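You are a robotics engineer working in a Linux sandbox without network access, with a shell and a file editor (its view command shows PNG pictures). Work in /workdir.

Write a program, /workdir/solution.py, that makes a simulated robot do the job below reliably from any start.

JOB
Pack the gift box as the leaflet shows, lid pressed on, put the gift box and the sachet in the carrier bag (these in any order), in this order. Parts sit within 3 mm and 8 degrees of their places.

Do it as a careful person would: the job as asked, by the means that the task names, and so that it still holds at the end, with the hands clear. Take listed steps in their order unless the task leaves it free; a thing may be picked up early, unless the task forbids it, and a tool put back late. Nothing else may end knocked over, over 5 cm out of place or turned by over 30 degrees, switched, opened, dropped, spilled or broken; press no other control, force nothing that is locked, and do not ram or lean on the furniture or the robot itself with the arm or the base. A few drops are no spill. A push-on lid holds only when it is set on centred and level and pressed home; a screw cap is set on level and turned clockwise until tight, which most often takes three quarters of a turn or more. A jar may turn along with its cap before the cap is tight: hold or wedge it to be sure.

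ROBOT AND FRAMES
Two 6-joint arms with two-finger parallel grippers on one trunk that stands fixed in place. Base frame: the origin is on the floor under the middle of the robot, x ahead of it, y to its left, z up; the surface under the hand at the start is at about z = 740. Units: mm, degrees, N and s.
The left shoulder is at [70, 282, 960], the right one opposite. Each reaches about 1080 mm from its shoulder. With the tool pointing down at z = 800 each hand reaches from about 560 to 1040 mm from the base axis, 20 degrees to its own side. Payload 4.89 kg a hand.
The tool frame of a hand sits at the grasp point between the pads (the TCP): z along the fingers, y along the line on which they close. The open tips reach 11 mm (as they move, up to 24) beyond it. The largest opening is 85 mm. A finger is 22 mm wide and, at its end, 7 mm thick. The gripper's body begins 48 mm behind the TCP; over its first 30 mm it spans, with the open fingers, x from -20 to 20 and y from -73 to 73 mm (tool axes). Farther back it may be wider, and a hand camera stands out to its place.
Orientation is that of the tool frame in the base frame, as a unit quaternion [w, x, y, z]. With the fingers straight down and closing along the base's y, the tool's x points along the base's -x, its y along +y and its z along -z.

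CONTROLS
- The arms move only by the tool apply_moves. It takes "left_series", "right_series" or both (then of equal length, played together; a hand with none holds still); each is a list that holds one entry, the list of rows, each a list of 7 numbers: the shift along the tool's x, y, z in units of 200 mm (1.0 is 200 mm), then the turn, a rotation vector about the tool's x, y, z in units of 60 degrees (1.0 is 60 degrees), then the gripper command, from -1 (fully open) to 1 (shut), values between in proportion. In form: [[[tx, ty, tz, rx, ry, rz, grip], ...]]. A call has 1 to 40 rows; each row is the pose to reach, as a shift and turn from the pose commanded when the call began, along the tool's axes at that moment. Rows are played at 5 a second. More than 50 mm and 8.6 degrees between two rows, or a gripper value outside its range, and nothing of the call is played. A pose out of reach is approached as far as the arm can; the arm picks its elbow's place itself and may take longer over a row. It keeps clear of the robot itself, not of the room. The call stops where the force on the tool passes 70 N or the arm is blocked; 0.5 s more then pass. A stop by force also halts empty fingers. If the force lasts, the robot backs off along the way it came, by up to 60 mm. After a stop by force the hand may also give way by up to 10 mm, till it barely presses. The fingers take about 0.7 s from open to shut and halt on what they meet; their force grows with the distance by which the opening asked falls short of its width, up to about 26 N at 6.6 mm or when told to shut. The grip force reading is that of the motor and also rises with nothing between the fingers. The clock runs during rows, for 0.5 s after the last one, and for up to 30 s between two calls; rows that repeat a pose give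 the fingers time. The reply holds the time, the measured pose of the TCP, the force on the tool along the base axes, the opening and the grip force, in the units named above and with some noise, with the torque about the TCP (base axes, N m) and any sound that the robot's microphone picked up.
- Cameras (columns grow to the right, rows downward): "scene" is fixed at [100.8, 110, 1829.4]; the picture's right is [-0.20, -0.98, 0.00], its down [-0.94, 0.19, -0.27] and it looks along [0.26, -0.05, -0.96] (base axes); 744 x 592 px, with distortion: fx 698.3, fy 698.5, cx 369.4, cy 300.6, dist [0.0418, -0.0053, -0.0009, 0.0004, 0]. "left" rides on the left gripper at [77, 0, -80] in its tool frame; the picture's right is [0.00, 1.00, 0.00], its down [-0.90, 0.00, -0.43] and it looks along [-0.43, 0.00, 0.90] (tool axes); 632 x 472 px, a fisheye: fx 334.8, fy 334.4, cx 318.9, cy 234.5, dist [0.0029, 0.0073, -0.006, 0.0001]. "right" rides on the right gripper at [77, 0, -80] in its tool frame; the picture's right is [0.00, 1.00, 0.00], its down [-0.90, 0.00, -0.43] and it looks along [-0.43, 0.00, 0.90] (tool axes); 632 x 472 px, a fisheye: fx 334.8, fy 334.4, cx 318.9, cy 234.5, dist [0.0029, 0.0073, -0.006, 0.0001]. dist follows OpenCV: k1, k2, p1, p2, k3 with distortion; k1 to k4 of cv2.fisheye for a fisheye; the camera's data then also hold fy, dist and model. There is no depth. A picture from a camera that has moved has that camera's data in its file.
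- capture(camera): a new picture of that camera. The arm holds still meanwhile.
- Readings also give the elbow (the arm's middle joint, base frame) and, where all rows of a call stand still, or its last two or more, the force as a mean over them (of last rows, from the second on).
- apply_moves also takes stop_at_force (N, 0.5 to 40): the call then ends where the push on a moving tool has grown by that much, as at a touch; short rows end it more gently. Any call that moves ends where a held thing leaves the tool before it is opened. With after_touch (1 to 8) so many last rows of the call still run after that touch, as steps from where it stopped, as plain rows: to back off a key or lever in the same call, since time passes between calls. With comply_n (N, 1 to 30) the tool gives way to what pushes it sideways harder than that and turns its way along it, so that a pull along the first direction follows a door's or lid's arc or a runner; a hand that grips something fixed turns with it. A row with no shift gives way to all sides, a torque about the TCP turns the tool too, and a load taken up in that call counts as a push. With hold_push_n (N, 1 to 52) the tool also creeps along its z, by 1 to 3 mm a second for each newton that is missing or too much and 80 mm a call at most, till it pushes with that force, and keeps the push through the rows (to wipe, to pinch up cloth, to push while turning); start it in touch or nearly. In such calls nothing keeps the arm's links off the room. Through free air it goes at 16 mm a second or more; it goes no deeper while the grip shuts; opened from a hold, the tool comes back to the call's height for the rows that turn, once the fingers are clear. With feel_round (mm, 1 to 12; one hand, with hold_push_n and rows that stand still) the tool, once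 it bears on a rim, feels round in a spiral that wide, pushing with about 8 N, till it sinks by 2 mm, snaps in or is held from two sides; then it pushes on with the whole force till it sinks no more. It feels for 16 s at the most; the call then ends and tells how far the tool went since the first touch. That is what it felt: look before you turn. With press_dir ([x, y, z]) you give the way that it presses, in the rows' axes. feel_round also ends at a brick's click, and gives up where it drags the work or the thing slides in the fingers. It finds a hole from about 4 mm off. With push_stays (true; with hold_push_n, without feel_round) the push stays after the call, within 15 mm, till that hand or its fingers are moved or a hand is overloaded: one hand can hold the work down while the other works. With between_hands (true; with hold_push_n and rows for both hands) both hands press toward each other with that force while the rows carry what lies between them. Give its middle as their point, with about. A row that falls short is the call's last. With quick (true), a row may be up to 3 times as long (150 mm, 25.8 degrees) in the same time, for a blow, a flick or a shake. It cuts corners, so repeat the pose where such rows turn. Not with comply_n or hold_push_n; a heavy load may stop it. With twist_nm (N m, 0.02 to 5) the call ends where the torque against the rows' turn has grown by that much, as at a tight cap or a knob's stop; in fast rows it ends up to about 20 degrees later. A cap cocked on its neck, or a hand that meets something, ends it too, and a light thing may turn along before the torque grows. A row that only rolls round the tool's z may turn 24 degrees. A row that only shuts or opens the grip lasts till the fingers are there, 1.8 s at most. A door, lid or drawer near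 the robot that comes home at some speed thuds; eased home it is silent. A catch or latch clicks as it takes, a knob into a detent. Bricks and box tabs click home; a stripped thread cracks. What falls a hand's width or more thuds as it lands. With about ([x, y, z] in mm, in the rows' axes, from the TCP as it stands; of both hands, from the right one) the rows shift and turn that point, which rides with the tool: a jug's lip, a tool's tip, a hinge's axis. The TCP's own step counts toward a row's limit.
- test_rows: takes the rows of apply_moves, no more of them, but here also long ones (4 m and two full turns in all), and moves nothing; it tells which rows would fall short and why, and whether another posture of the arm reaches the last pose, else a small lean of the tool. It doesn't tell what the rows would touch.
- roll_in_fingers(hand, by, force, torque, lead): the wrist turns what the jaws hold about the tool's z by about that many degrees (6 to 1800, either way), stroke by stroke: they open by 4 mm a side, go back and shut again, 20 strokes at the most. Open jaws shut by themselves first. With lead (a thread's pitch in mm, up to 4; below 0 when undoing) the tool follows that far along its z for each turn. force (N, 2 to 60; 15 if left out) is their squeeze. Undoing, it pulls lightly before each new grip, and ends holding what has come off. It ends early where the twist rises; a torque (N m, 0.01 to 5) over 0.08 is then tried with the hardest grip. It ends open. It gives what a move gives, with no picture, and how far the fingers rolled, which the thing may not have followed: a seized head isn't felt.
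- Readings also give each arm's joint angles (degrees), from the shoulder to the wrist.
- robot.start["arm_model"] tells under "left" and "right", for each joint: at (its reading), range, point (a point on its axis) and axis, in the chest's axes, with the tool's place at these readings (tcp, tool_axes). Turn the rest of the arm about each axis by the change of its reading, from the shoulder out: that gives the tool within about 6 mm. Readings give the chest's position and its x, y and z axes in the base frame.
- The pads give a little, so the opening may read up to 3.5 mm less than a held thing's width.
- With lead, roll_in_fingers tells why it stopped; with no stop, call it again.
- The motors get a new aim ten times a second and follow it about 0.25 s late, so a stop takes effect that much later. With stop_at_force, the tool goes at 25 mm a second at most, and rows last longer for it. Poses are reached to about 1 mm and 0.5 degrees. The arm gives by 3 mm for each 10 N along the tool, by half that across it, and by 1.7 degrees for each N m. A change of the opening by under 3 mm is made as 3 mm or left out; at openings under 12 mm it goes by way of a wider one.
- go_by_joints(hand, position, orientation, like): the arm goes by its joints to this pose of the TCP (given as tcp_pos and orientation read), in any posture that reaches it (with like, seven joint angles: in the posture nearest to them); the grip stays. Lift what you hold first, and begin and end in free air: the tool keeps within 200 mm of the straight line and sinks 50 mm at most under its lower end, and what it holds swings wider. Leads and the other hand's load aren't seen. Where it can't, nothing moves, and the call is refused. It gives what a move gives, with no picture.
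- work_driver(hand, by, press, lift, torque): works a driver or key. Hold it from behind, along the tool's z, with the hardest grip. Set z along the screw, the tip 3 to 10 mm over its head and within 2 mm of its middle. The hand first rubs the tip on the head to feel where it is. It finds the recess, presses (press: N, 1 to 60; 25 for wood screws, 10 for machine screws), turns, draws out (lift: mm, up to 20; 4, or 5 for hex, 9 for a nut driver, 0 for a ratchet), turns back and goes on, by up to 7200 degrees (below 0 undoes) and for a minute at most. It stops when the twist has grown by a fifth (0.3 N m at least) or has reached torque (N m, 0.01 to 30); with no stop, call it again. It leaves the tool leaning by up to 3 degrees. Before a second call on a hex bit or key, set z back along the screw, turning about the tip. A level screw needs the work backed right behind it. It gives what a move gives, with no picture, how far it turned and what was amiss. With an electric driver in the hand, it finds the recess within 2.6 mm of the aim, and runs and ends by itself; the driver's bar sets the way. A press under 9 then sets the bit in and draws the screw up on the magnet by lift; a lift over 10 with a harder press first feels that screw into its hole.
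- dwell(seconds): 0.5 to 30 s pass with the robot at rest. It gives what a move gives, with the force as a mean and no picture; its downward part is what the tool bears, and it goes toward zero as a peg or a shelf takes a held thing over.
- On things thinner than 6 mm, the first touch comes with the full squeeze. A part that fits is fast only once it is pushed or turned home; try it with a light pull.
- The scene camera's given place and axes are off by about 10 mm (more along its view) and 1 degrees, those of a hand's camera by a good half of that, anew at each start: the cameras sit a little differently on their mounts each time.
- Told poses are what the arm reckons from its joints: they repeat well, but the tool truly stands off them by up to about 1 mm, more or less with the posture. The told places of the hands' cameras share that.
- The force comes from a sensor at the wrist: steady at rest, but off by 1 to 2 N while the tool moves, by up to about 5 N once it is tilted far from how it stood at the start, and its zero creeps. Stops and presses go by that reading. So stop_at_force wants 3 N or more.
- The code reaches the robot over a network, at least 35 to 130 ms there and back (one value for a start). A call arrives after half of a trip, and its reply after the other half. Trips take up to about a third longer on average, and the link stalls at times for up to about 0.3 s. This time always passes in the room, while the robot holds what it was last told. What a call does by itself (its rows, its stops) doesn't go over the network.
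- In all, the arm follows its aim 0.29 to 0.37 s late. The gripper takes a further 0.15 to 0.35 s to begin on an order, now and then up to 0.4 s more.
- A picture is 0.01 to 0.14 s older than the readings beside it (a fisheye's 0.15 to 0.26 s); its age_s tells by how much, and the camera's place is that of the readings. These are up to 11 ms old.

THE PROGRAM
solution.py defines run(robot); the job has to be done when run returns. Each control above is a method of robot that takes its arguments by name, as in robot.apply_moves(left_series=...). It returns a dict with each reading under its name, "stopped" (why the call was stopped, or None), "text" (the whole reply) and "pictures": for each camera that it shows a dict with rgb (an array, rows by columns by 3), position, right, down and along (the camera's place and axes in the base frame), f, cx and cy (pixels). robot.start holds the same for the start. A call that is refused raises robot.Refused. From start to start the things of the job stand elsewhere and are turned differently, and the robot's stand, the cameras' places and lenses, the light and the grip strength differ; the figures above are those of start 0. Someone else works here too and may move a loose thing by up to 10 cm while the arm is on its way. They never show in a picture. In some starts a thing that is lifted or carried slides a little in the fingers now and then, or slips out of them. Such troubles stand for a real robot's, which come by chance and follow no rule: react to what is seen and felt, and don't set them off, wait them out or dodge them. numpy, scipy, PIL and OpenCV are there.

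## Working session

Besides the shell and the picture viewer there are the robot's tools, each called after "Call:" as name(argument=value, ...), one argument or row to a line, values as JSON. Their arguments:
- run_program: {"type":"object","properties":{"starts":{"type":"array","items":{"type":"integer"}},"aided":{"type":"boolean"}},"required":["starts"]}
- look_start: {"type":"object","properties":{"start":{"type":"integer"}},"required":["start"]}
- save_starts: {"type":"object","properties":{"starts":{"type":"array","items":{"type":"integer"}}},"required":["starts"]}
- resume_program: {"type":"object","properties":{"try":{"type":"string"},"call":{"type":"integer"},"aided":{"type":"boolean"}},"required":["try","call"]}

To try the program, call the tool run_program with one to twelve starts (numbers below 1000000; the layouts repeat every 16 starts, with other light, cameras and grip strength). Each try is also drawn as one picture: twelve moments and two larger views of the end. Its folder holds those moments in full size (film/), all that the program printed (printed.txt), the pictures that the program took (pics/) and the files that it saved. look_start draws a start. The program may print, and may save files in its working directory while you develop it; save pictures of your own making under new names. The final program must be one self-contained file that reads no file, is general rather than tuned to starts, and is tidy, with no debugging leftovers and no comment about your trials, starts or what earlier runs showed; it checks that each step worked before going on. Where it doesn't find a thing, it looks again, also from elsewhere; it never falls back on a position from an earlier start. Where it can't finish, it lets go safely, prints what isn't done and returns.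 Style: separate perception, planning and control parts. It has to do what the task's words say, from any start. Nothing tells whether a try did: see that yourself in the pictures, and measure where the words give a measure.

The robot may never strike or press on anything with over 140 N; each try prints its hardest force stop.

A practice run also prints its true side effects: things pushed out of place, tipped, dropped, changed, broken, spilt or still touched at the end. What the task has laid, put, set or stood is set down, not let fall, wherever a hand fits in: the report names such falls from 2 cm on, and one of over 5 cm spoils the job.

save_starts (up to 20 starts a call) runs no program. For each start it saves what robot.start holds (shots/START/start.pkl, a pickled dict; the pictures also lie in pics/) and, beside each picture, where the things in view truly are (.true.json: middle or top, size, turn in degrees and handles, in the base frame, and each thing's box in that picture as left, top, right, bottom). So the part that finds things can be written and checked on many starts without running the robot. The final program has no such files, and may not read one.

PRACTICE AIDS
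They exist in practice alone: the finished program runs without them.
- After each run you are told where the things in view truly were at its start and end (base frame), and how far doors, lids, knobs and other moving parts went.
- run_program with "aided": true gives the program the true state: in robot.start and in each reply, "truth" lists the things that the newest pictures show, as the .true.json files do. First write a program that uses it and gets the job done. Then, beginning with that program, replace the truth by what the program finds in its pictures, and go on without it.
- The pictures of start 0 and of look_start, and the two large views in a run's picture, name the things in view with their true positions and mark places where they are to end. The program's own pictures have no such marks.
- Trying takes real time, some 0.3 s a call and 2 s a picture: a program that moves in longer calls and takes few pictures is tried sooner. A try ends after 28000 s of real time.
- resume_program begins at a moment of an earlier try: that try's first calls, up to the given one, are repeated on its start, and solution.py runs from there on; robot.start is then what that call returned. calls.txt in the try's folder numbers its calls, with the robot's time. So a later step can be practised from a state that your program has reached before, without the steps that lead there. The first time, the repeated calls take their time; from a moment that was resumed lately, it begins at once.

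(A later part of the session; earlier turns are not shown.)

```bash
cd /workdir && cat dev/p0_head.py dev/p3_search.py dev/p4_world.py
```

```text
"""Packs the gift box as its leaflet shows and puts the box and the sachet into the carrier bag.

The file has five parts: geometry, models of the things, perception, planning, control, and the
job that strings them together. Units are mm, degrees and N; a pose is a 4 x 4 matrix.
"""
import collections
import contextlib
import functools
import itertools
from dataclasses import dataclass, field

import cv2
import numpy as np
from scipy import ndimage
from scipy.spatial import ConvexHull
from scipy.spatial.transform import Rotation


class Trouble(Exception):
    """A step did not work out; the job looks again and tries once more."""


class NoWay(Trouble):
    """The hand has no free way to a pose."""


# ======================================================================================
# Geometry
# ======================================================================================

X, Y, Z = np.eye(3)


def unit(v):
    v = np.asarray(v, float)
    return v / (np.linalg.norm(v, axis=-1, keepdims=True) + 1e-12)


def pose(p=(0, 0, 0), R=np.eye(3)):
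    T = np.eye(4)
    T[:3, :3], T[:3, 3] = R, p
    return T


def shift(x=0.0, y=0.0, z=0.0):
    return pose((x, y, z))


def turn(axis, degrees):
    """A pure rotation about an axis through the origin."""
    return pose(R=cv2.Rodrigues(unit(axis) * np.radians(degrees))[0])


def twist(v):
    """The pose for three shifts and a rotation vector."""
    return pose(v[:3], cv2.Rodrigues(np.radians(np.asarray(v[3:6], float)))[0])


def rotation_vector(R):
    return Rotation.from_matrix(R[:3, :3]).as_rotvec(degrees=True)


def inverse(T):
    return pose(-T[:3, :3].T @ T[:3, 3], T[:3, :3].T)


def carry(T, points):
    return np.asarray(points, float) @ T[:3, :3].T + T[:3, 3]


def angle(a, b):
    return float(np.degrees(np.arccos(np.clip(unit(a) @ unit(b), -1, 1))))


def wrap(degrees, period=360):
    return (degrees + period / 2) % period - period / 2


def heading(v):
    return float(np.degrees(np.arctan2(v[1], v[0])))


def apart(A, B):
    """Distance and angle between two poses."""
    return (float(np.linalg.norm(A[:3, 3] - B[:3, 3])),
            float(np.linalg.norm(rotation_vector(A[:3, :3].T @ B[:3, :3]))))


def raising(up):
    """The shortest turn that points the given direction upward."""
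    return turn(np.cross(up, Z) + 1e-9 * X, angle(up, Z))


def levelled(T):
    return pose(T[:3, 3], raising(T[:3, 2])[:3, :3] @ T[:3, :3])


def tool_down(p, yaw=0.0, pitch=0.0):
    """A tool pose with the fingers down; at yaw 0 the camera is on the robot's side."""
    return pose(p) @ turn(Z, yaw) @ turn(Y, 180 + pitch)


def lean_and_yaw(T):
    """A tool's orientation as its lean from straight down (a rotation vector) and its yaw."""
    lean = unit(np.cross(-Z, T[:3, 2])) * angle(-Z, T[:3, 2])
    return lean, heading(-(twist([0, 0, 0, *-lean]) @ T)[:3, 0])


def orientation_path(start, end, spin=None):
    """Orientations between two tool poses as a function of 0..1, and the degrees on the way.

    Of the two ways round the vertical, the one nearer to spin is taken.
    """
    (lean0, yaw0), (lean1, yaw1) = lean_and_yaw(start), lean_and_yaw(end)
    yawing = (spin or 0) + wrap(yaw1 - yaw0 - (spin or 0))

    def between(s):
        return (twist([0, 0, 0, *(lean0 + s * (lean1 - lean0))]) @ tool_down((0, 0, 0), yaw0 + s * yawing))[:3, :3]

    return between, abs(yawing) + np.linalg.norm(lean1 - lean0)


@dataclass
class Block:
    """An oriented cuboid, or a cylinder about its z: it hides things and is in a hand's way."""
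    T: np.ndarray
    half: np.ndarray
    round: bool = False

    def moved(self, T):
        return Block(T @ self.T, self.half, self.round)

    def distance(self, points):
        """Signed distance of points from the block."""
        q = np.abs((points - self.T[:3, 3]) @ self.T[:3, :3])
        if self.round:
            q = np.stack([np.hypot(q[..., 0], q[..., 1]), q[..., 2]], -1) - self.half[1:]
        else:
            q = q - self.half
        return np.linalg.norm(np.maximum(q, 0), axis=-1) + np.minimum(q.max(axis=-1), 0)

    def entry(self, eye, ways, margin):
        """After how many of its lengths each way from the eye meets the block, or infinity."""
        origin = (eye - self.T[:3, 3]) @ self.T[:3, :3]
        ways = ways @ self.T[:3, :3] + 1e-9
        a, b = (-self.half - margin - origin) / ways, (self.half + margin - origin) / ways
        enter, leave = np.minimum(a, b), np.maximum(a, b)
        if self.round:
            square = ways[..., 0] ** 2 + ways[..., 1] ** 2
            nearest = -(ways[..., :2] @ origin[:2]) / square
            chord = nearest ** 2 + ((self.half[0] + margin) ** 2 - origin[:2] @ origin[:2]) / square
            chord = np.sqrt(np.maximum(chord, 0))[..., None]
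            enter[..., :2], leave[..., :2] = nearest[..., None] - chord, nearest[..., None] + chord
        enter, leave = enter.max(axis=-1), leave.min(axis=-1)
        return np.where((enter < leave) & (leave > 0), enter, np.inf)

    def skin(self, step):
        """Points all over the surface."""
        axes = [np.linspace(-h, h, int(np.ceil(2 * h / step)) + 1) for h in self.half]
        grid = np.stack(np.meshgrid(*axes), -1).reshape(-1, 3)
        grid = grid[np.isclose(np.abs(grid), self.half).any(axis=1)]
        if self.round:
            grid[:, :2] /= np.maximum(1, np.linalg.norm(grid[:, :2], axis=1) / self.half[0])[:, None]
        return carry(self.T, grid)


def rod(a, b, radius):
    """A cylinder between two points."""
    return Block(pose((a + b) / 2) @ inverse(raising(b - a)), np.array([radius, radius, np.linalg.norm(b - a) / 2]), True)


def block(low, high):
    low, high = np.asarray(low, float), np.asarray(high, float)
    return Block(pose((low + high) / 2), np.abs(high - low) / 2)



# ---- Searching for a shape by its colours --------------------------------------------

TABLE_TOP = 740.0
MAT_GREY = 150.0


def ramp(values, zero, one):
    return np.clip((values - zero) / (one - zero), 0, 1)


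def tints(rgb):
    """Redness, yellowness, rosiness (which warm or cool light leaves alone) and brightness."""
    r, g, b = np.moveaxis(np.log(rgb / MAT_GREY + 0.02), -1, 0)
    return r - g, g - b, r - g - 0.7 * (g - b), np.maximum(np.maximum(r, g), b)


def colour_shares(rgb, gain):
    """How well a camera's colours match each of COLOURS, from 0 to 1."""
    red, yellow, rose, light = tints(rgb * gain)
    glare = ramp(rgb[..., 1], 205, 230)
    plain = ramp(np.abs(yellow), 0.3, 0.18) * ramp(rose, 0.2, 0.13) * ramp(rose, -0.08, -0.03)
    reddish = ramp(yellow, -0.01, 0.05) * ramp(yellow, 0.75, 0.5)
    golden = np.maximum(ramp(yellow, 0.12, 0.3) * ramp(rose, 0.08, -0.02), ramp(yellow, 0.4, 0.65))
    shares = {
        "gold": np.maximum(golden * ramp(red, -0.1, -0.02) * ramp(light, -1.3, -0.9), glare / 2),
        "pink": ramp(rose, 0.12, 0.2) * ramp(yellow, 0.07, 0.0) * ramp(light, -0.6, -0.3),
        "green": ramp(red, -0.06, -0.14) * ramp(yellow, 0.06, 0.16),
        "brown": ramp(rose, 0.14, 0.26) * reddish * ramp(light - 2 * rose, -0.25, -0.45) * ramp(light, -1.3, -0.9),
        "copper": ramp(rose, 0.08, 0.14) * reddish,
        "white": plain * np.maximum(ramp(rose, 0.015, 0.045) * ramp(light, -0.15, 0.15), glare),
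        "dark": np.maximum(ramp(light, -0.25, -0.45) * ramp(rose, 0.04, 0.09) * ramp(yellow, 0.18, 0.08),
                           ramp(light, -0.7, -1.0) * ramp(yellow, 0.55, 0.35)),
        "mat": plain * ramp(rose, 0.05, 0.02) * ramp(light, -0.9, -0.6) * (1 - glare),
    }
    return np.stack([shares[name] for name in COLOURS], -1)


def balance_colours(camera, views, area):
    """Sets the camera's gain so that the mat, the least rosy of the plain surfaces, is grey."""
    grid = np.stack(np.meshgrid(*(np.arange(low, high, 6) for low, high in area), [TABLE_TOP]), -1).reshape(-1, 3)
    rgb = np.vstack([sample(view.raw, view.pixels(grid)[None])[0][view.shows(grid)] for view in views])
    camera.gain = MAT_GREY / np.median(rgb[rgb.min(axis=1) > 0.6 * rgb.max(axis=1)], axis=0)
    for _ in range(2):
        _, yellow, rose, light = tints(rgb * camera.gain)
        plain = (np.abs(yellow) < 0.15) & (np.abs(rose) < 0.12) & (light > -0.55) & (rgb.max(axis=1) < 235)
        camera.gain = MAT_GREY / np.median(rgb[plain & (rose <= np.percentile(rose[plain], 40))], axis=0)


class Evidence:
    """The colours that some views agree on, level by level over an area of the table."""

    def __init__(self, views, area, step, blocks):
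        self.step, self.levels = step, {}
        self.grid = np.stack(np.meshgrid(*(np.arange(low, high, step) for low, high in area), indexing="ij"), -1)
        self.pictures = []
        for view in views:
            height, width = view.raw.shape[:2]
            coarse = np.stack(np.meshgrid(np.arange(0, width, 4), np.arange(0, height, 4)), -1) + 2.0
            depth = np.where(view.framed(coarse), view.free_way(view.rays(coarse), blocks), 0)
            shares = colour_shares(view.raw, view.camera.gain).astype(np.float32)
            self.pictures.append((view, shares, depth))

    def level(self, number):
        """For each colour, a map from -1/2 (not there) over 0 (not seen) to 1/2 (there)."""
        if number not in self.levels:
            points = np.dstack([self.grid, np.full(self.grid.shape[:2], number * self.step)])
            total, count = 0.0, 0.3
            for view, shares, depth in self.pictures:
                uv = view.pixels(points)
                u, v = np.moveaxis(np.clip(np.rint(uv), 0, np.array(shares.shape[1::-1]) - 1).astype(int), -1, 0)
                seen = view.framed(uv) & (np.linalg.norm(points - view.T[:3, 3], axis=-1) < depth[v // 4, u // 4] + 3)
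                total, count = total + (shares[v, u] - 0.5) * seen[..., None], count + seen[..., None]
            self.levels[number] = np.moveaxis(total / count, -1, 0).astype(np.float32, order="C")
        return self.levels[number]

    def match(self, points, weights, colour):
        """The mean evidence of a colour at points that are given from each place of the grid."""
        score = np.zeros(self.grid.shape[:2], np.float32)
        rows, columns = score.shape
        for (i, j, k), weight in zip(np.rint(points / self.step).astype(int), weights / weights.sum()):
            if abs(i) < rows and abs(j) < columns:
                source = self.level(k)[colour, max(i, 0):rows + min(i, 0), max(j, 0):columns + min(j, 0)]
                score[max(-i, 0):rows + min(-i, 0), max(-j, 0):columns + min(-j, 0)] += np.float32(weight) * source
        return score

    def score(self, shape, T):
        """A map of how well a shape fits: all its colours are there, and one of them ends around it."""
        points, colours = carry(T, shape.paints[:, :3]), shape.paints[:, 6].astype(int)
        weights = 0.15 + shape.paints[:, 3:6] @ T[2, :3]
        corners, halo = carry(T, shape.corners), []
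        for a, b, side in sides_of(corners[ConvexHull(corners[:, :2]).vertices] * (1, 1, 0)):
            halo += list(np.linspace(a, b, 2 * int(np.linalg.norm(b - a) / 9) + 3)[1::2] + 7 * side)
        halo = np.array(halo[::len(halo) // 24 + 1]) + np.percentile(points[weights > 0, 2], 70) * Z
        groups = [(weights > 0) & (colours == colour) for colour in set(colours[weights > 0])]
        inside = [self.match(points[group], weights[group], colours[group][0]) for group in groups]
        around = [self.match(halo, np.ones(len(halo)), colours[group][0]) for group in groups]
        return 0.35 * (np.min(inside, axis=0) + np.mean(inside, axis=0)) - 0.3 * np.min(around, axis=0)


def propose(evidence, shape, floor, rests, yaws, blocks):
    """Likely poses, with their scores, of a shape that rests at the given height: a few places, each with a few turns."""
    yaw_step = min(15.0, np.degrees(3 * evidence.step / shape.size.max()))
    for up, period in rests:
        turns = np.arange(0, max(period, 1), yaw_step) if yaws is None else np.array(yaws)
        poses = [shape.resting(up, yaw, (0, 0, floor)) for yaw in turns]
        scores = np.array([evidence.score(shape, T) for T in poses])
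        middles = np.dstack([evidence.grid, np.full(evidence.grid.shape[:2], poses[0][2, 3])])
        for part in blocks:
            scores *= part.distance(middles) > -7
        best = scores.max(axis=0)
        peaks = np.argwhere((best == ndimage.maximum_filter(best, 11)) & (best > 0.03))
        for peak in sorted(peaks, key=lambda peak: -best[tuple(peak)])[:6]:
            near = np.abs(evidence.grid - evidence.grid[tuple(peak)]).max(axis=-1) < 5.5 * evidence.step
            around, left = scores[:, near], np.ones(len(turns), bool)
            while left.any() and around[left].max() > 0.7 * around.max():
                k, place = np.unravel_index((around * left[:, None]).argmax(), around.shape)
                left &= np.abs(wrap(turns - turns[k], max(period, 1))) > 25
                yield around[k, place], shift(*evidence.grid[near][place]) @ poses[k]


def colour_match(views, shape, T, blocks=()):
    """How well the pictures show the shape's colours where they should be, from 0 to 1; a half if they cannot tell."""
    points, normals = carry(T, shape.paints[:, :3]), shape.paints[:, 3:6] @ T[:3, :3].T
    colours = shape.paints[:, 6].astype(int)
    blocks = [*blocks, *(blind.moved(T) for blind in shape.blinds)]
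    hits, counts = np.zeros((2, len(COLOURS)))
    for view in views:
        seen = view.shows(points, blocks) & ((unit(view.T[:3, 3] - points) * normals).sum(1) > 0.25)
        shares = colour_shares(sample(view.raw, view.pixels(points)[None])[0], view.camera.gain)
        np.add.at(hits, colours[seen], shares[seen, colours[seen]])
        np.add.at(counts, colours[seen], 1)
    shares = hits[counts > 2] / (counts[counts > 2] + 0.5)
    return float(np.exp(np.log(shares + 0.02).mean())) if len(shares) else 0.5


def search(views, shape, area, floors, blocks=(), rests=None, yaws=None):
    """The best fit of a shape that rests in the area at one of some heights, or None if it is not in the pictures."""
    step = float(np.clip(shape.size.max() / 45, 3, 6))
    slack = [2 * step + views[0].camera.margin] * 3 + [np.clip(500 / shape.size.max(), 1, 12)] * 2 + [15]
    reaches = np.geomspace(0.6 * step ** 2 + views[0].camera.margin / 2, 2.5, 4)
    fits, evidence = [], Evidence(views, area, step, blocks)
    proposals = [found for floor in floors for found in propose(evidence, shape, floor, rests or shape.rests, yaws, blocks)]
    LOG("proposals", len(proposals))
    for _, T in sorted(proposals, key=lambda proposal: -proposal[0])[:60]:
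        showing = [view for view in views if view.shows(carry(T, shape.corners), blocks).any()]
        if showing:
            fits.append(fit_shape(showing, shape, T, slack, reaches, blocks))
    fits = [fit for fit in fits if fit.count > 40]
    fits = sorted(fits, key=lambda fit: -fit.support * colour_match(views, shape, fit.T, blocks))[:3]
    fits = [fit_shape(views, shape, fit.T, slack, (4, 3, 2, 1.5, 1.5), blocks) for fit in fits]
    if fits and 0.3 < best_of(fits).support < 0.8:
        fits.append(fit_around(views, shape, best_of(fits).T, blocks))
    return best_of(fit for fit in fits if convincing(fit, views, shape, blocks, shape.sure))


def convincing(fit, views, shape, blocks, support):
    return fit.support > support and colour_match(views, shape, fit.T, blocks) > 0.35


def print_upward(views, T):
    """The pose of the tag, turned so that the half which bears the print is its upper one."""
    face = np.stack(np.meshgrid(np.arange(-14, 14.1, 1.0), 0.0, np.arange(-17, 17.1, 1.0), indexing="ij"), -1)[:, 0]
    points, lead = carry(T, face), 0.0
    for view in views:
        if abs(unit(view.T[:3, 3] - T[:3, 3]) @ T[:3, 1]) > 0.4 and view.shows(points).all():
            blue = np.log(sample(view.raw, view.pixels(points))[..., 2] + 5)
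            ink = np.abs(blue - cv2.GaussianBlur(blue, (0, 0), 2.5))
            lead += (ink * np.sign(face[..., 2])).mean()
    LOG("print lead %.3f" % lead, "upright %.2f" % T[2, 2])
    return T @ turn(Y, 180) if lead < 0 and abs(T[2, 2]) < 0.9 else T


def rim_downward(views, T):
    """The pose of the lid, turned so that the side which shows a rim is its lower one."""
    def rim_seen(guess):
        found = [find_edges(view, SHAPES["lid's rim"], guess, 2.5) for view in views]
        return sum(agreeing(edges, edges.offset, 0.5) - 0.35 * len(edges.index) for edges in found)

    LOG("rim %.0f %.0f" % (rim_seen(T), rim_seen(T @ turn(X, 180))), "upright %.2f" % T[2, 2])
    return max((T, T @ turn(X, 180)), key=rim_seen)


def inside_of_bag(view, T):
    """The colours that a view from above shows in the bag."""
    level = np.stack(np.meshgrid(np.arange(-108, 109, 4.0), np.arange(-52, 53, 4.0), -25.0), -1)[:, :, 0]
    return np.log(cv2.GaussianBlur(sample(view.raw, view.pixels(carry(T, level))), (0, 0), 1.0) + 10)


def differs(colours, before):
    change = np.abs(colours - before - np.median(colours - before, axis=(0, 1))).max(axis=-1)
    LOG("bag change %.3f" % (change > 0.25).mean())
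    return (change > 0.25).mean() > 0.05


# ---- What is known of the table ------------------------------------------------------

MAT_TOP = TABLE_TOP + 6
SHUT_BOX = shift(z=16.5)
HOLDER = Block(shift(-55, -10, 11), np.array([17.0, 9.0, 8.0]))


class World:
    """The things and where they were last seen; the packed parts count as part of the box."""

    def __init__(self):
        self.shapes, self.poses = dict(SHAPES), {}
        self.packed, self.last_seen = [], {}
        self.side_wall = None

    def set_packed(self, names):
        self.packed = names
        self.shapes["box"] = SHAPES["shut box"] if "lid" in names else box_shape(names)

    def unpack_lid(self, height):
        """Takes the lid to be a loose thing again, which lies some mm too high on the box."""
        self.poses["box"] = self.poses["box"] @ inverse(SHUT_BOX)
        self.poses["lid"] = self.poses["box"] @ shift(z=height) @ PLACES["lid"]
        self.set_packed(self.packed[:-1])

    def where(self, name):
        if name not in self.poses:
            raise Trouble(f"the {name} is not to be seen")
        return self.poses[name]

    def forget(self, name):
        if name in self.poses:
            self.last_seen[name] = self.poses.pop(name)

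    def likely_place(self, name):
        if name in self.last_seen:
            return self.last_seen[name][:3, 3]
        return carry(self.poses["mat"], HOLDER.T[:3, 3]) if name == "tag" else None

    def solids(self, name):
        return [solid.moved(self.poses[name]) for solid in self.shapes[name].solids] if name in self.poses else []

    def blocks(self, but=()):
        """Everything that stands on the table or on the mat."""
        holder = [HOLDER.moved(self.poses["mat"])] if "mat" in self.poses else []
        return holder + [solid for name in self.poses if name not in (*but, "mat") for solid in self.solids(name)]

    def over_bag(self, point):
        bag = self.poses.get("bag")
        return bag is not None and (np.abs(carry(inverse(bag), point)) < SHAPES["bag"].size / 2 + 30)[:2].all()

    def beside_mat(self, x, y, z=0.0):
        return np.array([*(self.poses["mat"][:2, 3] + (x, y)), z])

    def fixtures(self):
        """The table, the mat, the walls and the shelf, placed from what was seen."""
        fixed = [block((-100, -1500, 0), (1500, 1500, TABLE_TOP))]
        if "mat" not in self.poses:
            return fixed
        x, y, _ = self.beside_mat(0, 0)
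        back = self.poses["leaflet"][0, 3] if "leaflet" in self.poses else x + 215
        side = y - 670 if self.side_wall is None else self.side_wall
        if "leaflet" not in self.poses:
            fixed.append(Block(self.leaflet_at(215, -140), SHAPES["leaflet"].size / 2 + (100, 0, 0)))
        if "bag" not in self.poses:
            fixed.append(block((x - 70, y - 600, 0), (x + 110, y - 285, 975)))
        return fixed + self.solids("mat") + [
            block((back + 117, -1500, 0), (1500, 1500, 2500)),
            block((back - 92, -1500, 1275), (1500, 1500, 2500)), block((x - 200, -1500, 0), (1500, side, 2500)),
            block((x - 200, y + 450, 0), (1500, 1500, 830))]

    def areas(self, near=None):
        """Where to search, in turn: round a place, on the mat, and on all of the table."""
        x, y, _ = self.beside_mat(0, 0)
        table = np.array([(x - 185, x + 320), (y - 640, y + 430)])
        wishes = [[(x - 140, x + 140), (y - 270, y + 270)], table]
        if near is not None:
            wishes[:0] = [[(c - reach, c + reach) for c in near[:2]] for reach in (60, 220)]
        return [np.clip(wish, table[:, :1], table[:, 1:]) for wish in wishes]

    def on_mat(self, points):
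        """How far points are inside the mat's edge."""
        return (SHAPES["mat"].size / 2 - np.abs(carry(inverse(self.poses["mat"]), points)))[..., :2].min(axis=-1)

    def level_rests(self, name, T):
        """The poses near T in which the thing rests flat on the mat or on the table."""
        shape = self.shapes[name]
        up = max((A[:3, :3] @ up for A in (T @ S for S in shape.symmetries) for up, _ in shape.rests), key=lambda up: up[2])
        level = pose(T[:3, 3], raising(up)[:3, :3] @ T[:3, :3])
        inside = self.on_mat(T[:3, 3])
        lifts = [floor - shape.lowest(level) for floor, near in ((MAT_TOP, inside > -8), (TABLE_TOP, inside < 8)) if near]
        return [shift(z=lift) @ level for lift in lifts if angle(up, Z) < 20 and abs(lift) < 8]

    def refit(self, name, views, support=0.4):
        """Makes a thing's pose exact from new views; False if it is not seen where it was."""
        shape, guess, slack = self.shapes[name], self.poses[name], 4.0
        blocks = self.blocks(but=[name])
        tilt = float(np.clip(300 / shape.size.max(), 3, 8))
        best = max((fit_shape(views, shape, guess, [slack, slack, 2, tilt, tilt, 5], (2 * slack, 4, 3, 2, 1.5), blocks,
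                              start=nudged(guess, np.array([0, 0, 0, *lean, 0])))
                    for lean in [(0, 0), (tilt, 0), (-tilt, 0), (0, tilt), (0, -tilt)]), key=lambda fit: fit.support)
        flats = [fit_shape(views, shape, level, [slack, slack, 0.3, 0.05, 0.05, 5], (5, 3, 2, 1.5), blocks)
                 for level in self.level_rests(name, best.T) or self.level_rests(name, guess)]
        LOG(name, "refit", len(views), [round(f.support, 2) for f in [best] + flats], end=" ")
        inside = self.on_mat(carry(best.T, shape.corners))
        leeway = 0.06 if inside.min() < 3 and inside.max() > -3 else 0.2
        best = max([fit for fit in flats if fit.support > best.support - leeway] or [best], key=lambda fit: fit.support)
        LOG(best.count, "col %.2f" % colour_match(views, shape, best.T, blocks), "moved", pose_error(best.T, guess)[:3], "err", ERR(name, best.T), "tilt %.1f" % angle(best.T[:3, 2], Z))
        if not (best.support > 0.72 and best.count > 60 or convincing(best, views, shape, blocks, support)):
            return False
        self.poses[name] = best.T
        return True

    def in_view(self, name, views):
        corners = carry(self.poses[name], self.shapes[name].corners)
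        return any(view.shows(corners, self.blocks(but=[name])).mean() > 0.4 for view in views)

    def gone(self, name, view):
        """True if a view looks at a thing's place and shows it elsewhere or not at all."""
        shape, T, blocks = self.shapes[name], self.poses[name], self.blocks(but=[name])
        here = fit_shape([view], shape, T, [0.5] * 6, (2.5, 1.5), blocks)
        LOG(name, "newest %.2f" % here.support, here.count)
        if here.count < 25 or here.support > 0.7:
            return False
        near = fit_around([view], shape, T, blocks)
        LOG(name, "around %.2f" % near.support, near.count, apart(near.T, T))
        if here.support > 0.45:
            return near.beats(here) and apart(near.T, T)[0] > 4
        return here.support < 0.25 or near.beats(here) or colour_match([view], shape, T, blocks) < 0.5

    def find(self, name, views, areas, floors=(TABLE_TOP + 3,), rests=None):
        """Searches the areas in turn for a thing; True if it was found."""
        self.poses.pop(name, None)
        for area in areas:
            fit = search(views, self.shapes[name], area, floors, self.blocks(), rests)
            if fit:
                self.poses[name] = fit.T
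                self.refit(name, views)
                self.tell_way_up(name, views)
                return True
        return False

    def tell_way_up(self, name, views):
        """The tag and the lid have the same outline either way up."""
        tell = {"tag": print_upward, "lid": rim_downward}.get(name)
        if tell and name in self.poses:
            self.poses[name] = tell(views, self.poses[name])

    def find_again(self, name, views):
        """Seeks a lost thing under what now covers its old place, lying on top of other things, or leaning on them."""
        if name in self.last_seen:
            self.poses[name], shape = self.last_seen[name], self.shapes[name]
            if not self.refit(name, views, 0.4 if self.level_rests(name, self.poses[name]) else max(shape.sure, 0.6)):
                self.find(name, views, self.areas(self.likely_place(name))[:2], MAT_TOP + np.arange(0, 50, 12),
                          shape.rests + shape.leanings())

    def fit_in_box(self, name, views, box):
        """Fits the box, which may have been nudged, and a part near its place in it; also gives what hides the part."""
        shape, place, blocks = self.shapes[name], box @ PLACES[name], []
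        if name != "lid":
            covered = [solid.moved(place) for solid in shape.solids] + self.blocks(but=["box"])
            box = fit_shape(views, self.shapes["box"], box, [2, 2, 0.3, 0.1, 0.1, 1], blocks=covered).T
            blocks = [blind.moved(box) for blind in self.shapes["box"].blinds or [block((-95, -29, -9), (95, 29, 7))]]
        return box, fit_shape(views, shape, box @ PLACES[name], [2, 2, 3, 3, 3, 3], (5, 4, 2.5, 1.5), blocks), blocks

    def seated(self, name, views, felt=False):
        """Whether a part is seen in its place in the box, clearly unless it was also felt there; if so, it is packed."""
        shape = self.shapes[name]
        box, fit, blocks = max((self.fit_in_box(name, views, self.poses["box"] @ flip) for flip in self.shapes["box"].symmetries),
                               key=lambda found: found[1].support)
        off = carry(fit.T, shape.corners) - carry(box @ PLACES[name], shape.corners)
        aside, rise = off.mean(axis=0)[:2], off[:, 2].max()
        LOG(name, "SEAT", pose_error(inverse(box) @ fit.T, PLACES[name]), "rise %.1f s %.2f" % (rise, fit.support), fit.count, "col %.2f" % colour_match(views, shape, fit.T, blocks))
        if np.linalg.norm(aside) > 4.5 or rise > (9 if name == "lid" else 4):
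            return False
        colour = colour_match(views, shape, fit.T, blocks)
        if not (fit.support > 0.8 or (fit.support * colour > 0.14 if felt else min(fit.support, colour) > 0.6)):
            return False
        self.poses["box"] = shift(*aside) @ box @ SHUT_BOX if name == "lid" else box
        self.set_packed(self.packed + [name])
        return True

    def fit_fixture(self, name, views, starts):
        """Fits the mat or the leaflet, which stand square on the table, from the best of some starts."""
        slack = [30, 30, 0.5, 0.1, 0.1, 3]
        blocks = self.blocks(but=[name])
        fit = max((fit_shape(views, SHAPES[name], T, slack, (25, 14, 7, 3), blocks) for T in starts), key=lambda fit: fit.support)
        fit = fit_shape(views, SHAPES[name], fit.T, slack, (5, 3, 2, 1.5), blocks)
        LOG(name, "fixture %.2f" % fit.support, fit.T[:3, 3], heading(fit.T[:3, 0]), ERR(name, fit.T))
        if fit.support > 0.35:
            self.poses[name] = fit.T

    def find_mat(self, views):
        fit = search(views, SHAPES["mat"], [(200, 750), (-350, 450)], [TABLE_TOP], yaws=range(-99, -80, 2))
        if not fit:
            raise Trouble("the mat is not in view")
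        self.poses["mat"] = SHAPES["mat"].resting(Z, heading(fit.T[:3, 0]), (*fit.T[:2, 3], TABLE_TOP))

    def refit_mat(self, views):
        """Makes the mat's pose exact; its colour alone may have misled, so the places round it are tried too."""
        self.fit_fixture("mat", views, [shift(x, y) @ self.poses["mat"] for x in range(-140, 141, 35) for y in range(-70, 71, 35)])

    def leaflet_at(self, x, y):
        return SHAPES["leaflet"].resting(SHAPES["leaflet"].rests[0][0], -90, self.beside_mat(x, y, TABLE_TOP))
```

```bash
cd /workdir && cat dev/p7_job.py
```

```text
# ======================================================================================
# The job
# ======================================================================================

LOOSE_THINGS = ["box", "insert", "lid", "sachet", "clay mask", "night cream", "soap", "face cream", "tag"]
# How far a part sinks from the first rim that it could meet, and how far short of its place it may be felt to stop.
SINKING = collections.defaultdict(lambda: (24.0, 8.0), insert=(14.0, 2.5), lid=(34.0, 4.5))
# Where a part is aimed at, try after try, along and across the box.
AIMS = collections.defaultdict(
    lambda: [(0, 0), (0, 0), (-1.1, 0), (1.1, 0)],
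    tag=[(0, 0), (-1.1, 0), (1.1, 0), (0, 0), (0, 1.6), (0, -1.6), (0, 3.2), (0, -3.2), (2.4, 0), (-2.4, 0), (0, 4.8), (0, -4.8)])
BAG_FLOOR, BAG_END, ABOVE_BAG = -62.0, 116.5, 190.0
IN_BAG = {"box": shift(-19, 0, BAG_FLOOR + 25.5), "sachet": shift(96, 0, BAG_FLOOR + 47.5) @ turn(Z, 90)}
MOST_TROUBLES = 8


class Job:
    """The steps of the job in their order; each is checked, and tried again after trouble."""

    def __init__(self, robot):
        self.world = World()
        self.skills = Skills(robot, self.world)
        self.planner = self.skills.planner
        self.calibrated, self.doubted, self.bagged = set(), set(), {}
        self.surveyed = self.pressed = False
        self.bag_inside = None
        self.failures = collections.Counter()

    def steps_left(self):
        steps = {} if self.surveyed else {"find the things": self.survey}
        steps |= {f"pack the {name}": functools.partial(self.pack, name) for name in PLACES if name not in self.world.packed}
        steps |= {} if self.pressed else {"press the lid on": self.press_lid}
        return steps | {f"put the {name} into the bag": functools.partial(self.bag, name)
                        for name in IN_BAG if name not in self.bagged}

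    def run(self):
        troubles, unsure = collections.Counter(), False
        self.skills.leave_start()
        while self.steps_left():
            title, step = next(iter(self.steps_left().items()))
            if troubles[title] >= MOST_TROUBLES:
                break
            try:
                LOG("=====", title, troubles[title], "recover" * unsure)
                if unsure:
                    self.recover(troubles[title])
                else:
                    step()
                unsure = False
            except Trouble as trouble:
                print(f"Trying to {title}: {trouble}.")
                LOG("TROUBLE", trouble, DUMP(self))
                troubles[title] += 1
                unsure = True
        self.withdraw()
        print("Not done: " + ", ".join(self.steps_left()) if self.steps_left() else "The job is done.")

    def withdraw(self):
        """Puts down what is still held and takes the hands clear."""
        skills = self.skills
        with contextlib.suppress(Trouble):
            skills.back_off()
            if skills.load:
                self.put_aside()
        with contextlib.suppress(Trouble):
            if skills.load:
                skills.hand.feel(at_height(skills.hand.T, TABLE_TOP), 3.5, 5)
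                skills.let_go()
        with contextlib.suppress(Trouble):
            skills.park()

    # ---- Finding the things

    def survey(self):
        world, skills = self.world, self.skills
        if "left" not in self.calibrated:
            skills.use("left")
            views = []
            for y in (330, 190, 50, -90):
                skills.travel(tool_down((360, y, 1000), -90, 15))
                views.append(skills.look())
            balance_colours(skills.hand.camera, views, [(250, 600), (-100, 350)])
            world.find_mat(views)
            for name in ("box", "insert"):
                if not world.find(name, views, world.areas()):
                    raise Trouble(f"the {name} is not in view")
            self.calibrate("left", views)
            world.refit_mat(views)
            self.find_leaflet()
            self.look_over_table(0)
        self.calibrate("right")
        self.find_bag()
        self.surveyed = True
        if self.missing():
            self.look_over_table(25)

    def calibrate(self, side, views=()):
        """Learns where a hand's camera truly sits, from five sides of the box and the insert."""
        world, skills, sign = self.world, self.skills, SIDES[side]
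        if side in self.calibrated:
            return
        skills.use(side)
        names = ["insert", "box"]
        middle = np.mean([world.where(name)[:3, 3] for name in names], axis=0)
        sights = [(-50, 0, 80, 10, 240), (0, 60, 0, 15, 210), (0, -60, 0, -20, 260), (30, 0, -85, -10, 190),
                  (-70, 0, -85, 15, 290)]
        around = skills.look_from([(middle + (x, y, 0), yaw * sign, pitch, far) for x, y, yaw, pitch, far in sights])
        camera = skills.hand.camera
        if len(around) < 4:
            raise Trouble("there is no room to look at the box from all sides")
        balance_colours(camera, around, [(c - 150, c + 150) for c in world.beside_mat(0, 0)[:2]])
        level = [SHAPES[name].resting(Z, heading(world.poses[name][:3, 0]), (*world.poses[name][:2, 3], MAT_TOP))
                 for name in names]
        poses = calibrate(camera, around, [(SHAPES[name], T) for name, T in zip(names, level)], views)
        LOG("calibrated", side, pose_error(camera.correction, np.eye(4)), np.zeros(1), camera.gain, poses and [ERR(n, T) for n, T in zip(names, poses)])
        if not poses:
            raise Trouble("the pictures of the box and the insert do not agree")
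        world.poses.update(zip(names, poses))
        camera.margin = 2.0
        self.calibrated.add(side)

    def find_leaflet(self):
        """The leaflet is in the hands' way and tells where the wall is; unseen, it is taken to be near."""
        world, skills = self.world, self.skills
        views = []
        for y in (-100, 60):
            with contextlib.suppress(NoWay):
                skills.travel(pose(world.beside_mat(30, y, 1000)) @ turn(Y, -35) @ tool_down((0, 0, 0), -90, 10))
                views.append(skills.look())
        if views:
            starts = [world.leaflet_at(x, y) for x in range(190, 320, 40) for y in range(-320, 90, 40)]
            world.fit_fixture("leaflet", views, starts)

    def find_bag(self):
        """Measures the bag; returns how it looks inside."""
        world, skills = self.world, self.skills
        skills.use("right")
        guess = world.poses.get("bag", world.last_seen.get("bag", pose(world.beside_mat(15, -430))))
        target = np.array([*guess[:2, 3], TABLE_TOP + 80])
        views = skills.look_from([(target, 90, 25, 330), (target + (0, 60, 0), 90, 30, 300), (target + (0, 40, 0), -90, -5, 330)])
        if not ("bag" in world.poses and world.refit("bag", views)) and not world.find("bag", views, world.areas(target)[1:2]):
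            raise Trouble("the bag is not in view")
        if world.poses["bag"][1, 0] < 0:
            world.poses["bag"] = world.poses["bag"] @ turn(Z, 180)
        if world.side_wall is None:
            world.side_wall = world.poses["bag"][1, 3] - 262
        return inside_of_bag(views[-1], world.poses["bag"])

    def missing(self):
        held = [self.skills.load.name] if self.skills.load else []
        return [name for name in LOOSE_THINGS if name not in (*self.world.poses, *self.world.packed, *self.bagged, *held)]

    def look_close(self, swing):
        """Views from three sides of the places where missing things were last."""
        places = [self.world.likely_place(name) for name in self.missing()]
        sights = [(np.array([*place[:2], MAT_TOP]), yaw + swing, pitch, 230) for place in places if place is not None
                  for yaw, pitch in ((-80, 10), (0, -10), (80, 10))]
        return self.skills.look_from(sights[:6])

    def look_over_table(self, swing):
        """Checks each thing's place and searches for those that are gone, with both hands if need be."""
        world, skills = self.world, self.skills
        sights = [(world.beside_mat(x, y, MAT_TOP), yaw + swing, pitch, 310) for x, y, yaw, pitch in
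                  [(0, -130, -90, 15), (0, 40, -90, 10), (20, 230, -90, 10), (40, 220, 0, -5), (0, -60, 0, 0), (40, 150, 80, 5)]]
        views = []
        for side in sorted(self.calibrated, key=lambda side: side != skills.hand.side):
            skills.use(side)
            views += skills.look_from(sights)
            if self.surveyed:
                views += self.look_close(swing)
            self.review(views)
            if not self.missing():
                break

    def review(self, views):
        """Brings what is known into line with new views."""
        world = self.world
        part = next((name for name in PLACES if name not in world.packed), None)
        if part in self.missing() and "box" in world.poses and world.seated(part, views):
            return
        for name in LOOSE_THINGS:
            if name in world.poses and world.in_view(name, views) and not world.refit(name, views):
                world.forget(name)
            world.tell_way_up(name, views)
        for name in self.missing():
            world.find(name, views, world.areas(world.likely_place(name)))
        for name in self.missing():
            world.find_again(name, views)

    def recover(self, count):
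        """After trouble: frees the hand and finds out anew where things are."""
        world, skills = self.world, self.skills
        skills.back_off()
        swing = 25 * ((count - 1) % 3) * (-1) ** count
        if skills.load and self.missing():
            views = self.look_close(swing)
            if all([world.find(name, views, world.areas(world.likely_place(name))[:2]) for name in self.missing()]):
                return
        if skills.load:
            self.put_aside()
        if self.pressed:
            self.check_fall_into_bag()
        if "left" in self.calibrated and self.steps_left():
            self.look_over_table(swing)

    def check_fall_into_bag(self):
        """A thing that slipped over the bag is in it if the bag now looks different inside."""
        world = self.world
        for name in self.missing():
            if name in world.last_seen and world.over_bag(world.last_seen[name][:3, 3]):
                if differs(self.find_bag(), self.bag_inside):
                    self.bagged[name] = inverse(world.poses["bag"]) @ world.last_seen[name]

    # ---- Carrying

    def held(self):
        skills = self.skills
        return {(skills.hand.side, skills.load.grasp): Hold(skills.hand.T @ skills.load.T, 0.0)}

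    def bring(self, name, goal):
        """Takes a thing and, if need be, sets it down on the way; returns the carry that ends at the goal."""
        world, skills = self.world, self.skills
        for _ in range(6):
            ends = goal()
            start = self.held() if skills.load else self.planner.resting_holds(name, world.where(name), toward=ends)
            transfer = self.choose(name, start, ends)
            if not transfer:
                self.make_room(name, goal)
                continue
            self.take(name, transfer)
            if transfer.final:
                return transfer
            skills.set_down(transfer.end)
        raise Trouble(f"there is no way to bring the {name} to its place")

    def take(self, name, transfer):
        if not self.skills.load:
            self.failures[name, transfer.side, transfer.grasp] += 1
            self.skills.pick(name, transfer)
            self.failures[name, transfer.side, transfer.grasp] -= 1

    def choose(self, name, start, goal):
        """The best first carry from some holds to others, straight there if it can be."""
        return (self.in_reach(name, links(start, goal, final=True))
                or self.in_reach(name, self.planner.relays(name, start, goal)))

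    def in_reach(self, name, transfers):
        """The best of some carries that the robot itself finds in reach, or None."""
        skills = self.skills

        def dislike(transfer):
            return (transfer.cost + 0.3 * (transfer.side != skills.hand.side)
                    + 1.2 * self.failures[name, transfer.side, transfer.grasp])

        LOG(name, "transfers", len(transfers), [(t.side, round(float(t.cost), 1), t.final) for t in sorted(transfers, key=dislike)[:4]])
        for transfer in sorted(transfers, key=dislike)[:40]:
            for hold in transfer.holds[bool(skills.load):]:
                if not any(hold.out_of_reach for hold in transfer.holds):
                    skills.use(transfer.side)
                    hold.out_of_reach = not skills.reaches(hold.T @ transfer.grasp.T)
            if not any(hold.out_of_reach for hold in transfer.holds):
                return transfer
        return None

    def make_room(self, name, goal):
        """Moves the thing that crowds the named one most, or the box, to a free place; failing that, uses rougher means."""
        world, planner, skills = self.world, self.planner, self.skills
        if skills.load:
            return self.put_aside()
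        perched = world.shapes[name].lowest(world.poses[name]) > MAT_TOP + 15
        stuck = perched or not planner.resting_holds(name, world.poses[name])
        rough = stuck and name in (*POTS, "soap") and self.in_reach(name, planner.rough_transfers(name))
        for other in [] if rough or perched else planner.crowding(name, goal):
            start = planner.resting_holds(other, world.poses[other])
            stages = planner.stages(other, start, shun=world.solids(other))
            transfer = self.in_reach(other, [transfer for stage in stages for transfer in links(start, stage)])
            if transfer:
                self.take(other, transfer)
                return skills.set_down(transfer.end)
        if rough:
            self.take(name, rough)
            skills.set_down(rough.end)
            world.forget(name)
        elif stuck or name in PLACES:
            skills.drag(name if stuck else "box")
        raise Trouble(f"there was no room to take the {name}")

    def put_aside(self):
        name, start = self.skills.load.name, self.held()
        transfer = self.in_reach(name, [transfer for stage in self.planner.stages(name, start) for transfer in links(start, stage)])
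        if not transfer:
            raise Trouble(f"there is no free place for the {name}")
        self.skills.set_down(transfer.end)

    # ---- Packing

    def pack(self, name):
        world, skills = self.world, self.skills
        transfer = self.bring(name, lambda: self.planner.seat_holds(name))
        skills.readings["snapped"] = False
        self.lower_into_box(name, inverse(world.poses["box"]) @ transfer.end)
        skills.let_go(30 if name == "lid" else 55)
        skills.hand.fingers(70)
        if not world.seated(name, [skills.look()], felt=True):
            raise Trouble(f"the {name} is not seen in its place")

    def lower_into_box(self, name, place):
        """Aims the load by sight and lowers it by feel; where it meets a rim, feels for the way in."""
        world, skills, hand = self.world, self.skills, self.skills.hand
        sinking, tolerance = SINKING[name]

        def aim(x, y, z):
            return world.poses["box"] @ shift(x, y, z) @ place @ inverse(skills.load.T)

        def off_place():
            return (hand.T @ skills.load.T - world.poses["box"] @ place)[:3, 3]

        toward_robot = -np.sign(world.poses["box"][0, 1])
        looks = [(75 * toward_robot, 36), (40 * toward_robot, 14)] if name == "lid" else [(0, 55), (0, 6)]
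        for x, y in AIMS[name]:
            views = []
            for aside, above in [] if name == "tag" and (x or y) else looks:
                (hand.glide if views else skills.travel)(aim(0, aside, sinking + above))
                views.append(skills.look())
                if not skills.measure_load(views[-1]) and name not in self.doubted:
                    self.doubted.add(name)
                    raise Trouble(f"the {name} is not made out in the hand")
                skills.measure("box", views)
            for _ in range(2):
                hand.glide(aim(x, y, sinking + (8 if name == "lid" else 3)), 15)
            hand.feel(aim(x, y, -4), 4.5)
            LOG(name, "PECK", x, y, "short %.1f" % off_place()[2])
            if off_place()[2] > tolerance and name != "tag":
                hand.feel_round()
                LOG(name, "PECK felt round", off_place())
            skills.check_load()
            if off_place()[2] < tolerance:
                world.poses["box"] = shift(*off_place()[:2] * (name != "tag")) @ world.poses["box"]
                return
            hand.glide(shift(z=sinking + 6 - off_place()[2]) @ hand.T, 10)
        raise Trouble(f"the {name} does not go into its place")

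    def press_lid(self):
        world, skills = self.world, self.skills
        box = world.where("box")
        if apart(skills.hand.T, box)[0] > 150:
            skills.use("left" if box[1, 3] > 0 else "right")
            skills.measure("box", skills.look_from([(box[:3, 3], yaw, 10, 220) for yaw in (-60, 30)]) + [skills.look()])
        height = skills.press_down(carry(world.poses["box"], 25.5 * Z), (8, 12, 17, 23))
        LOG("snapped", skills.readings["snapped"], "height %.1f" % height)
        if height > 3 or not skills.readings["snapped"] and height > 1:
            world.unpack_lid(height)
            raise Trouble("the lid does not go home")
        self.pressed = True

    # ---- Bagging

    def bag(self, name):
        world, skills = self.world, self.skills
        if not skills.load:
            self.bag_inside = self.find_bag()
        transfer = self.bring(name, lambda: self.planner.bag_holds(name, IN_BAG[name], ABOVE_BAG))
        place = inverse(world.poses["bag"]) @ transfer.end
        self.lower_into_bag(name, place)
        self.bagged[name] = inverse(world.poses["bag"]) @ skills.hand.T @ skills.load.T
        skills.let_go(32)
        skills.leave_bag()

    def lower_into_bag(self, name, place):
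        """Checks that the bag is still there and lowers the load by feel; the sachet goes where the box leaves room."""
        world, skills, hand = self.world, self.skills, self.skills.hand

        def aim(x, z):
            return shift(z=z) @ world.poses["bag"] @ shift(x - place[0, 3]) @ place @ inverse(skills.load.T)

        skills.travel_to_any([shift(-90, 240 - 20 * k) @ aim(0, 110 + 30 * k) for k in range(5)] + [shift(-110) @ aim(0, 265)], 12)
        view = skills.look()
        skills.measure_load(view)
        if world.gone("bag", view):
            skills.lose("bag")
        spots = [(place[0, 3], 6.0)]
        if name == "sachet":
            box = float(np.clip(self.bagged["box"][0, 3], -21, 21))
            ends = sorted(((box + sign * (95 + BAG_END)) / 2 for sign in (1, -1)), key=abs)
            spots = [(np.clip(ends[0], -97, 97), 12.0), (np.clip(ends[1], -97, 97), 12.0), (np.clip(ends[0], -80, 80), 62.0)]
        for x, tolerance in spots:
            skills.travel(aim(x, ABOVE_BAG))
            skills.measure_load(skills.look())
            hand.glide(aim(x, ABOVE_BAG))
            short = hand.feel(aim(x, -6), 3.5, 4) - 6
            LOG(name, "BAG short %.1f" % short)
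            skills.check_load()
            if short < tolerance:
                return
            hand.glide(aim(x, ABOVE_BAG), 10)
        raise Trouble(f"the {name} met something on its way into the bag")


def run(robot):
    Job(robot).run()
```

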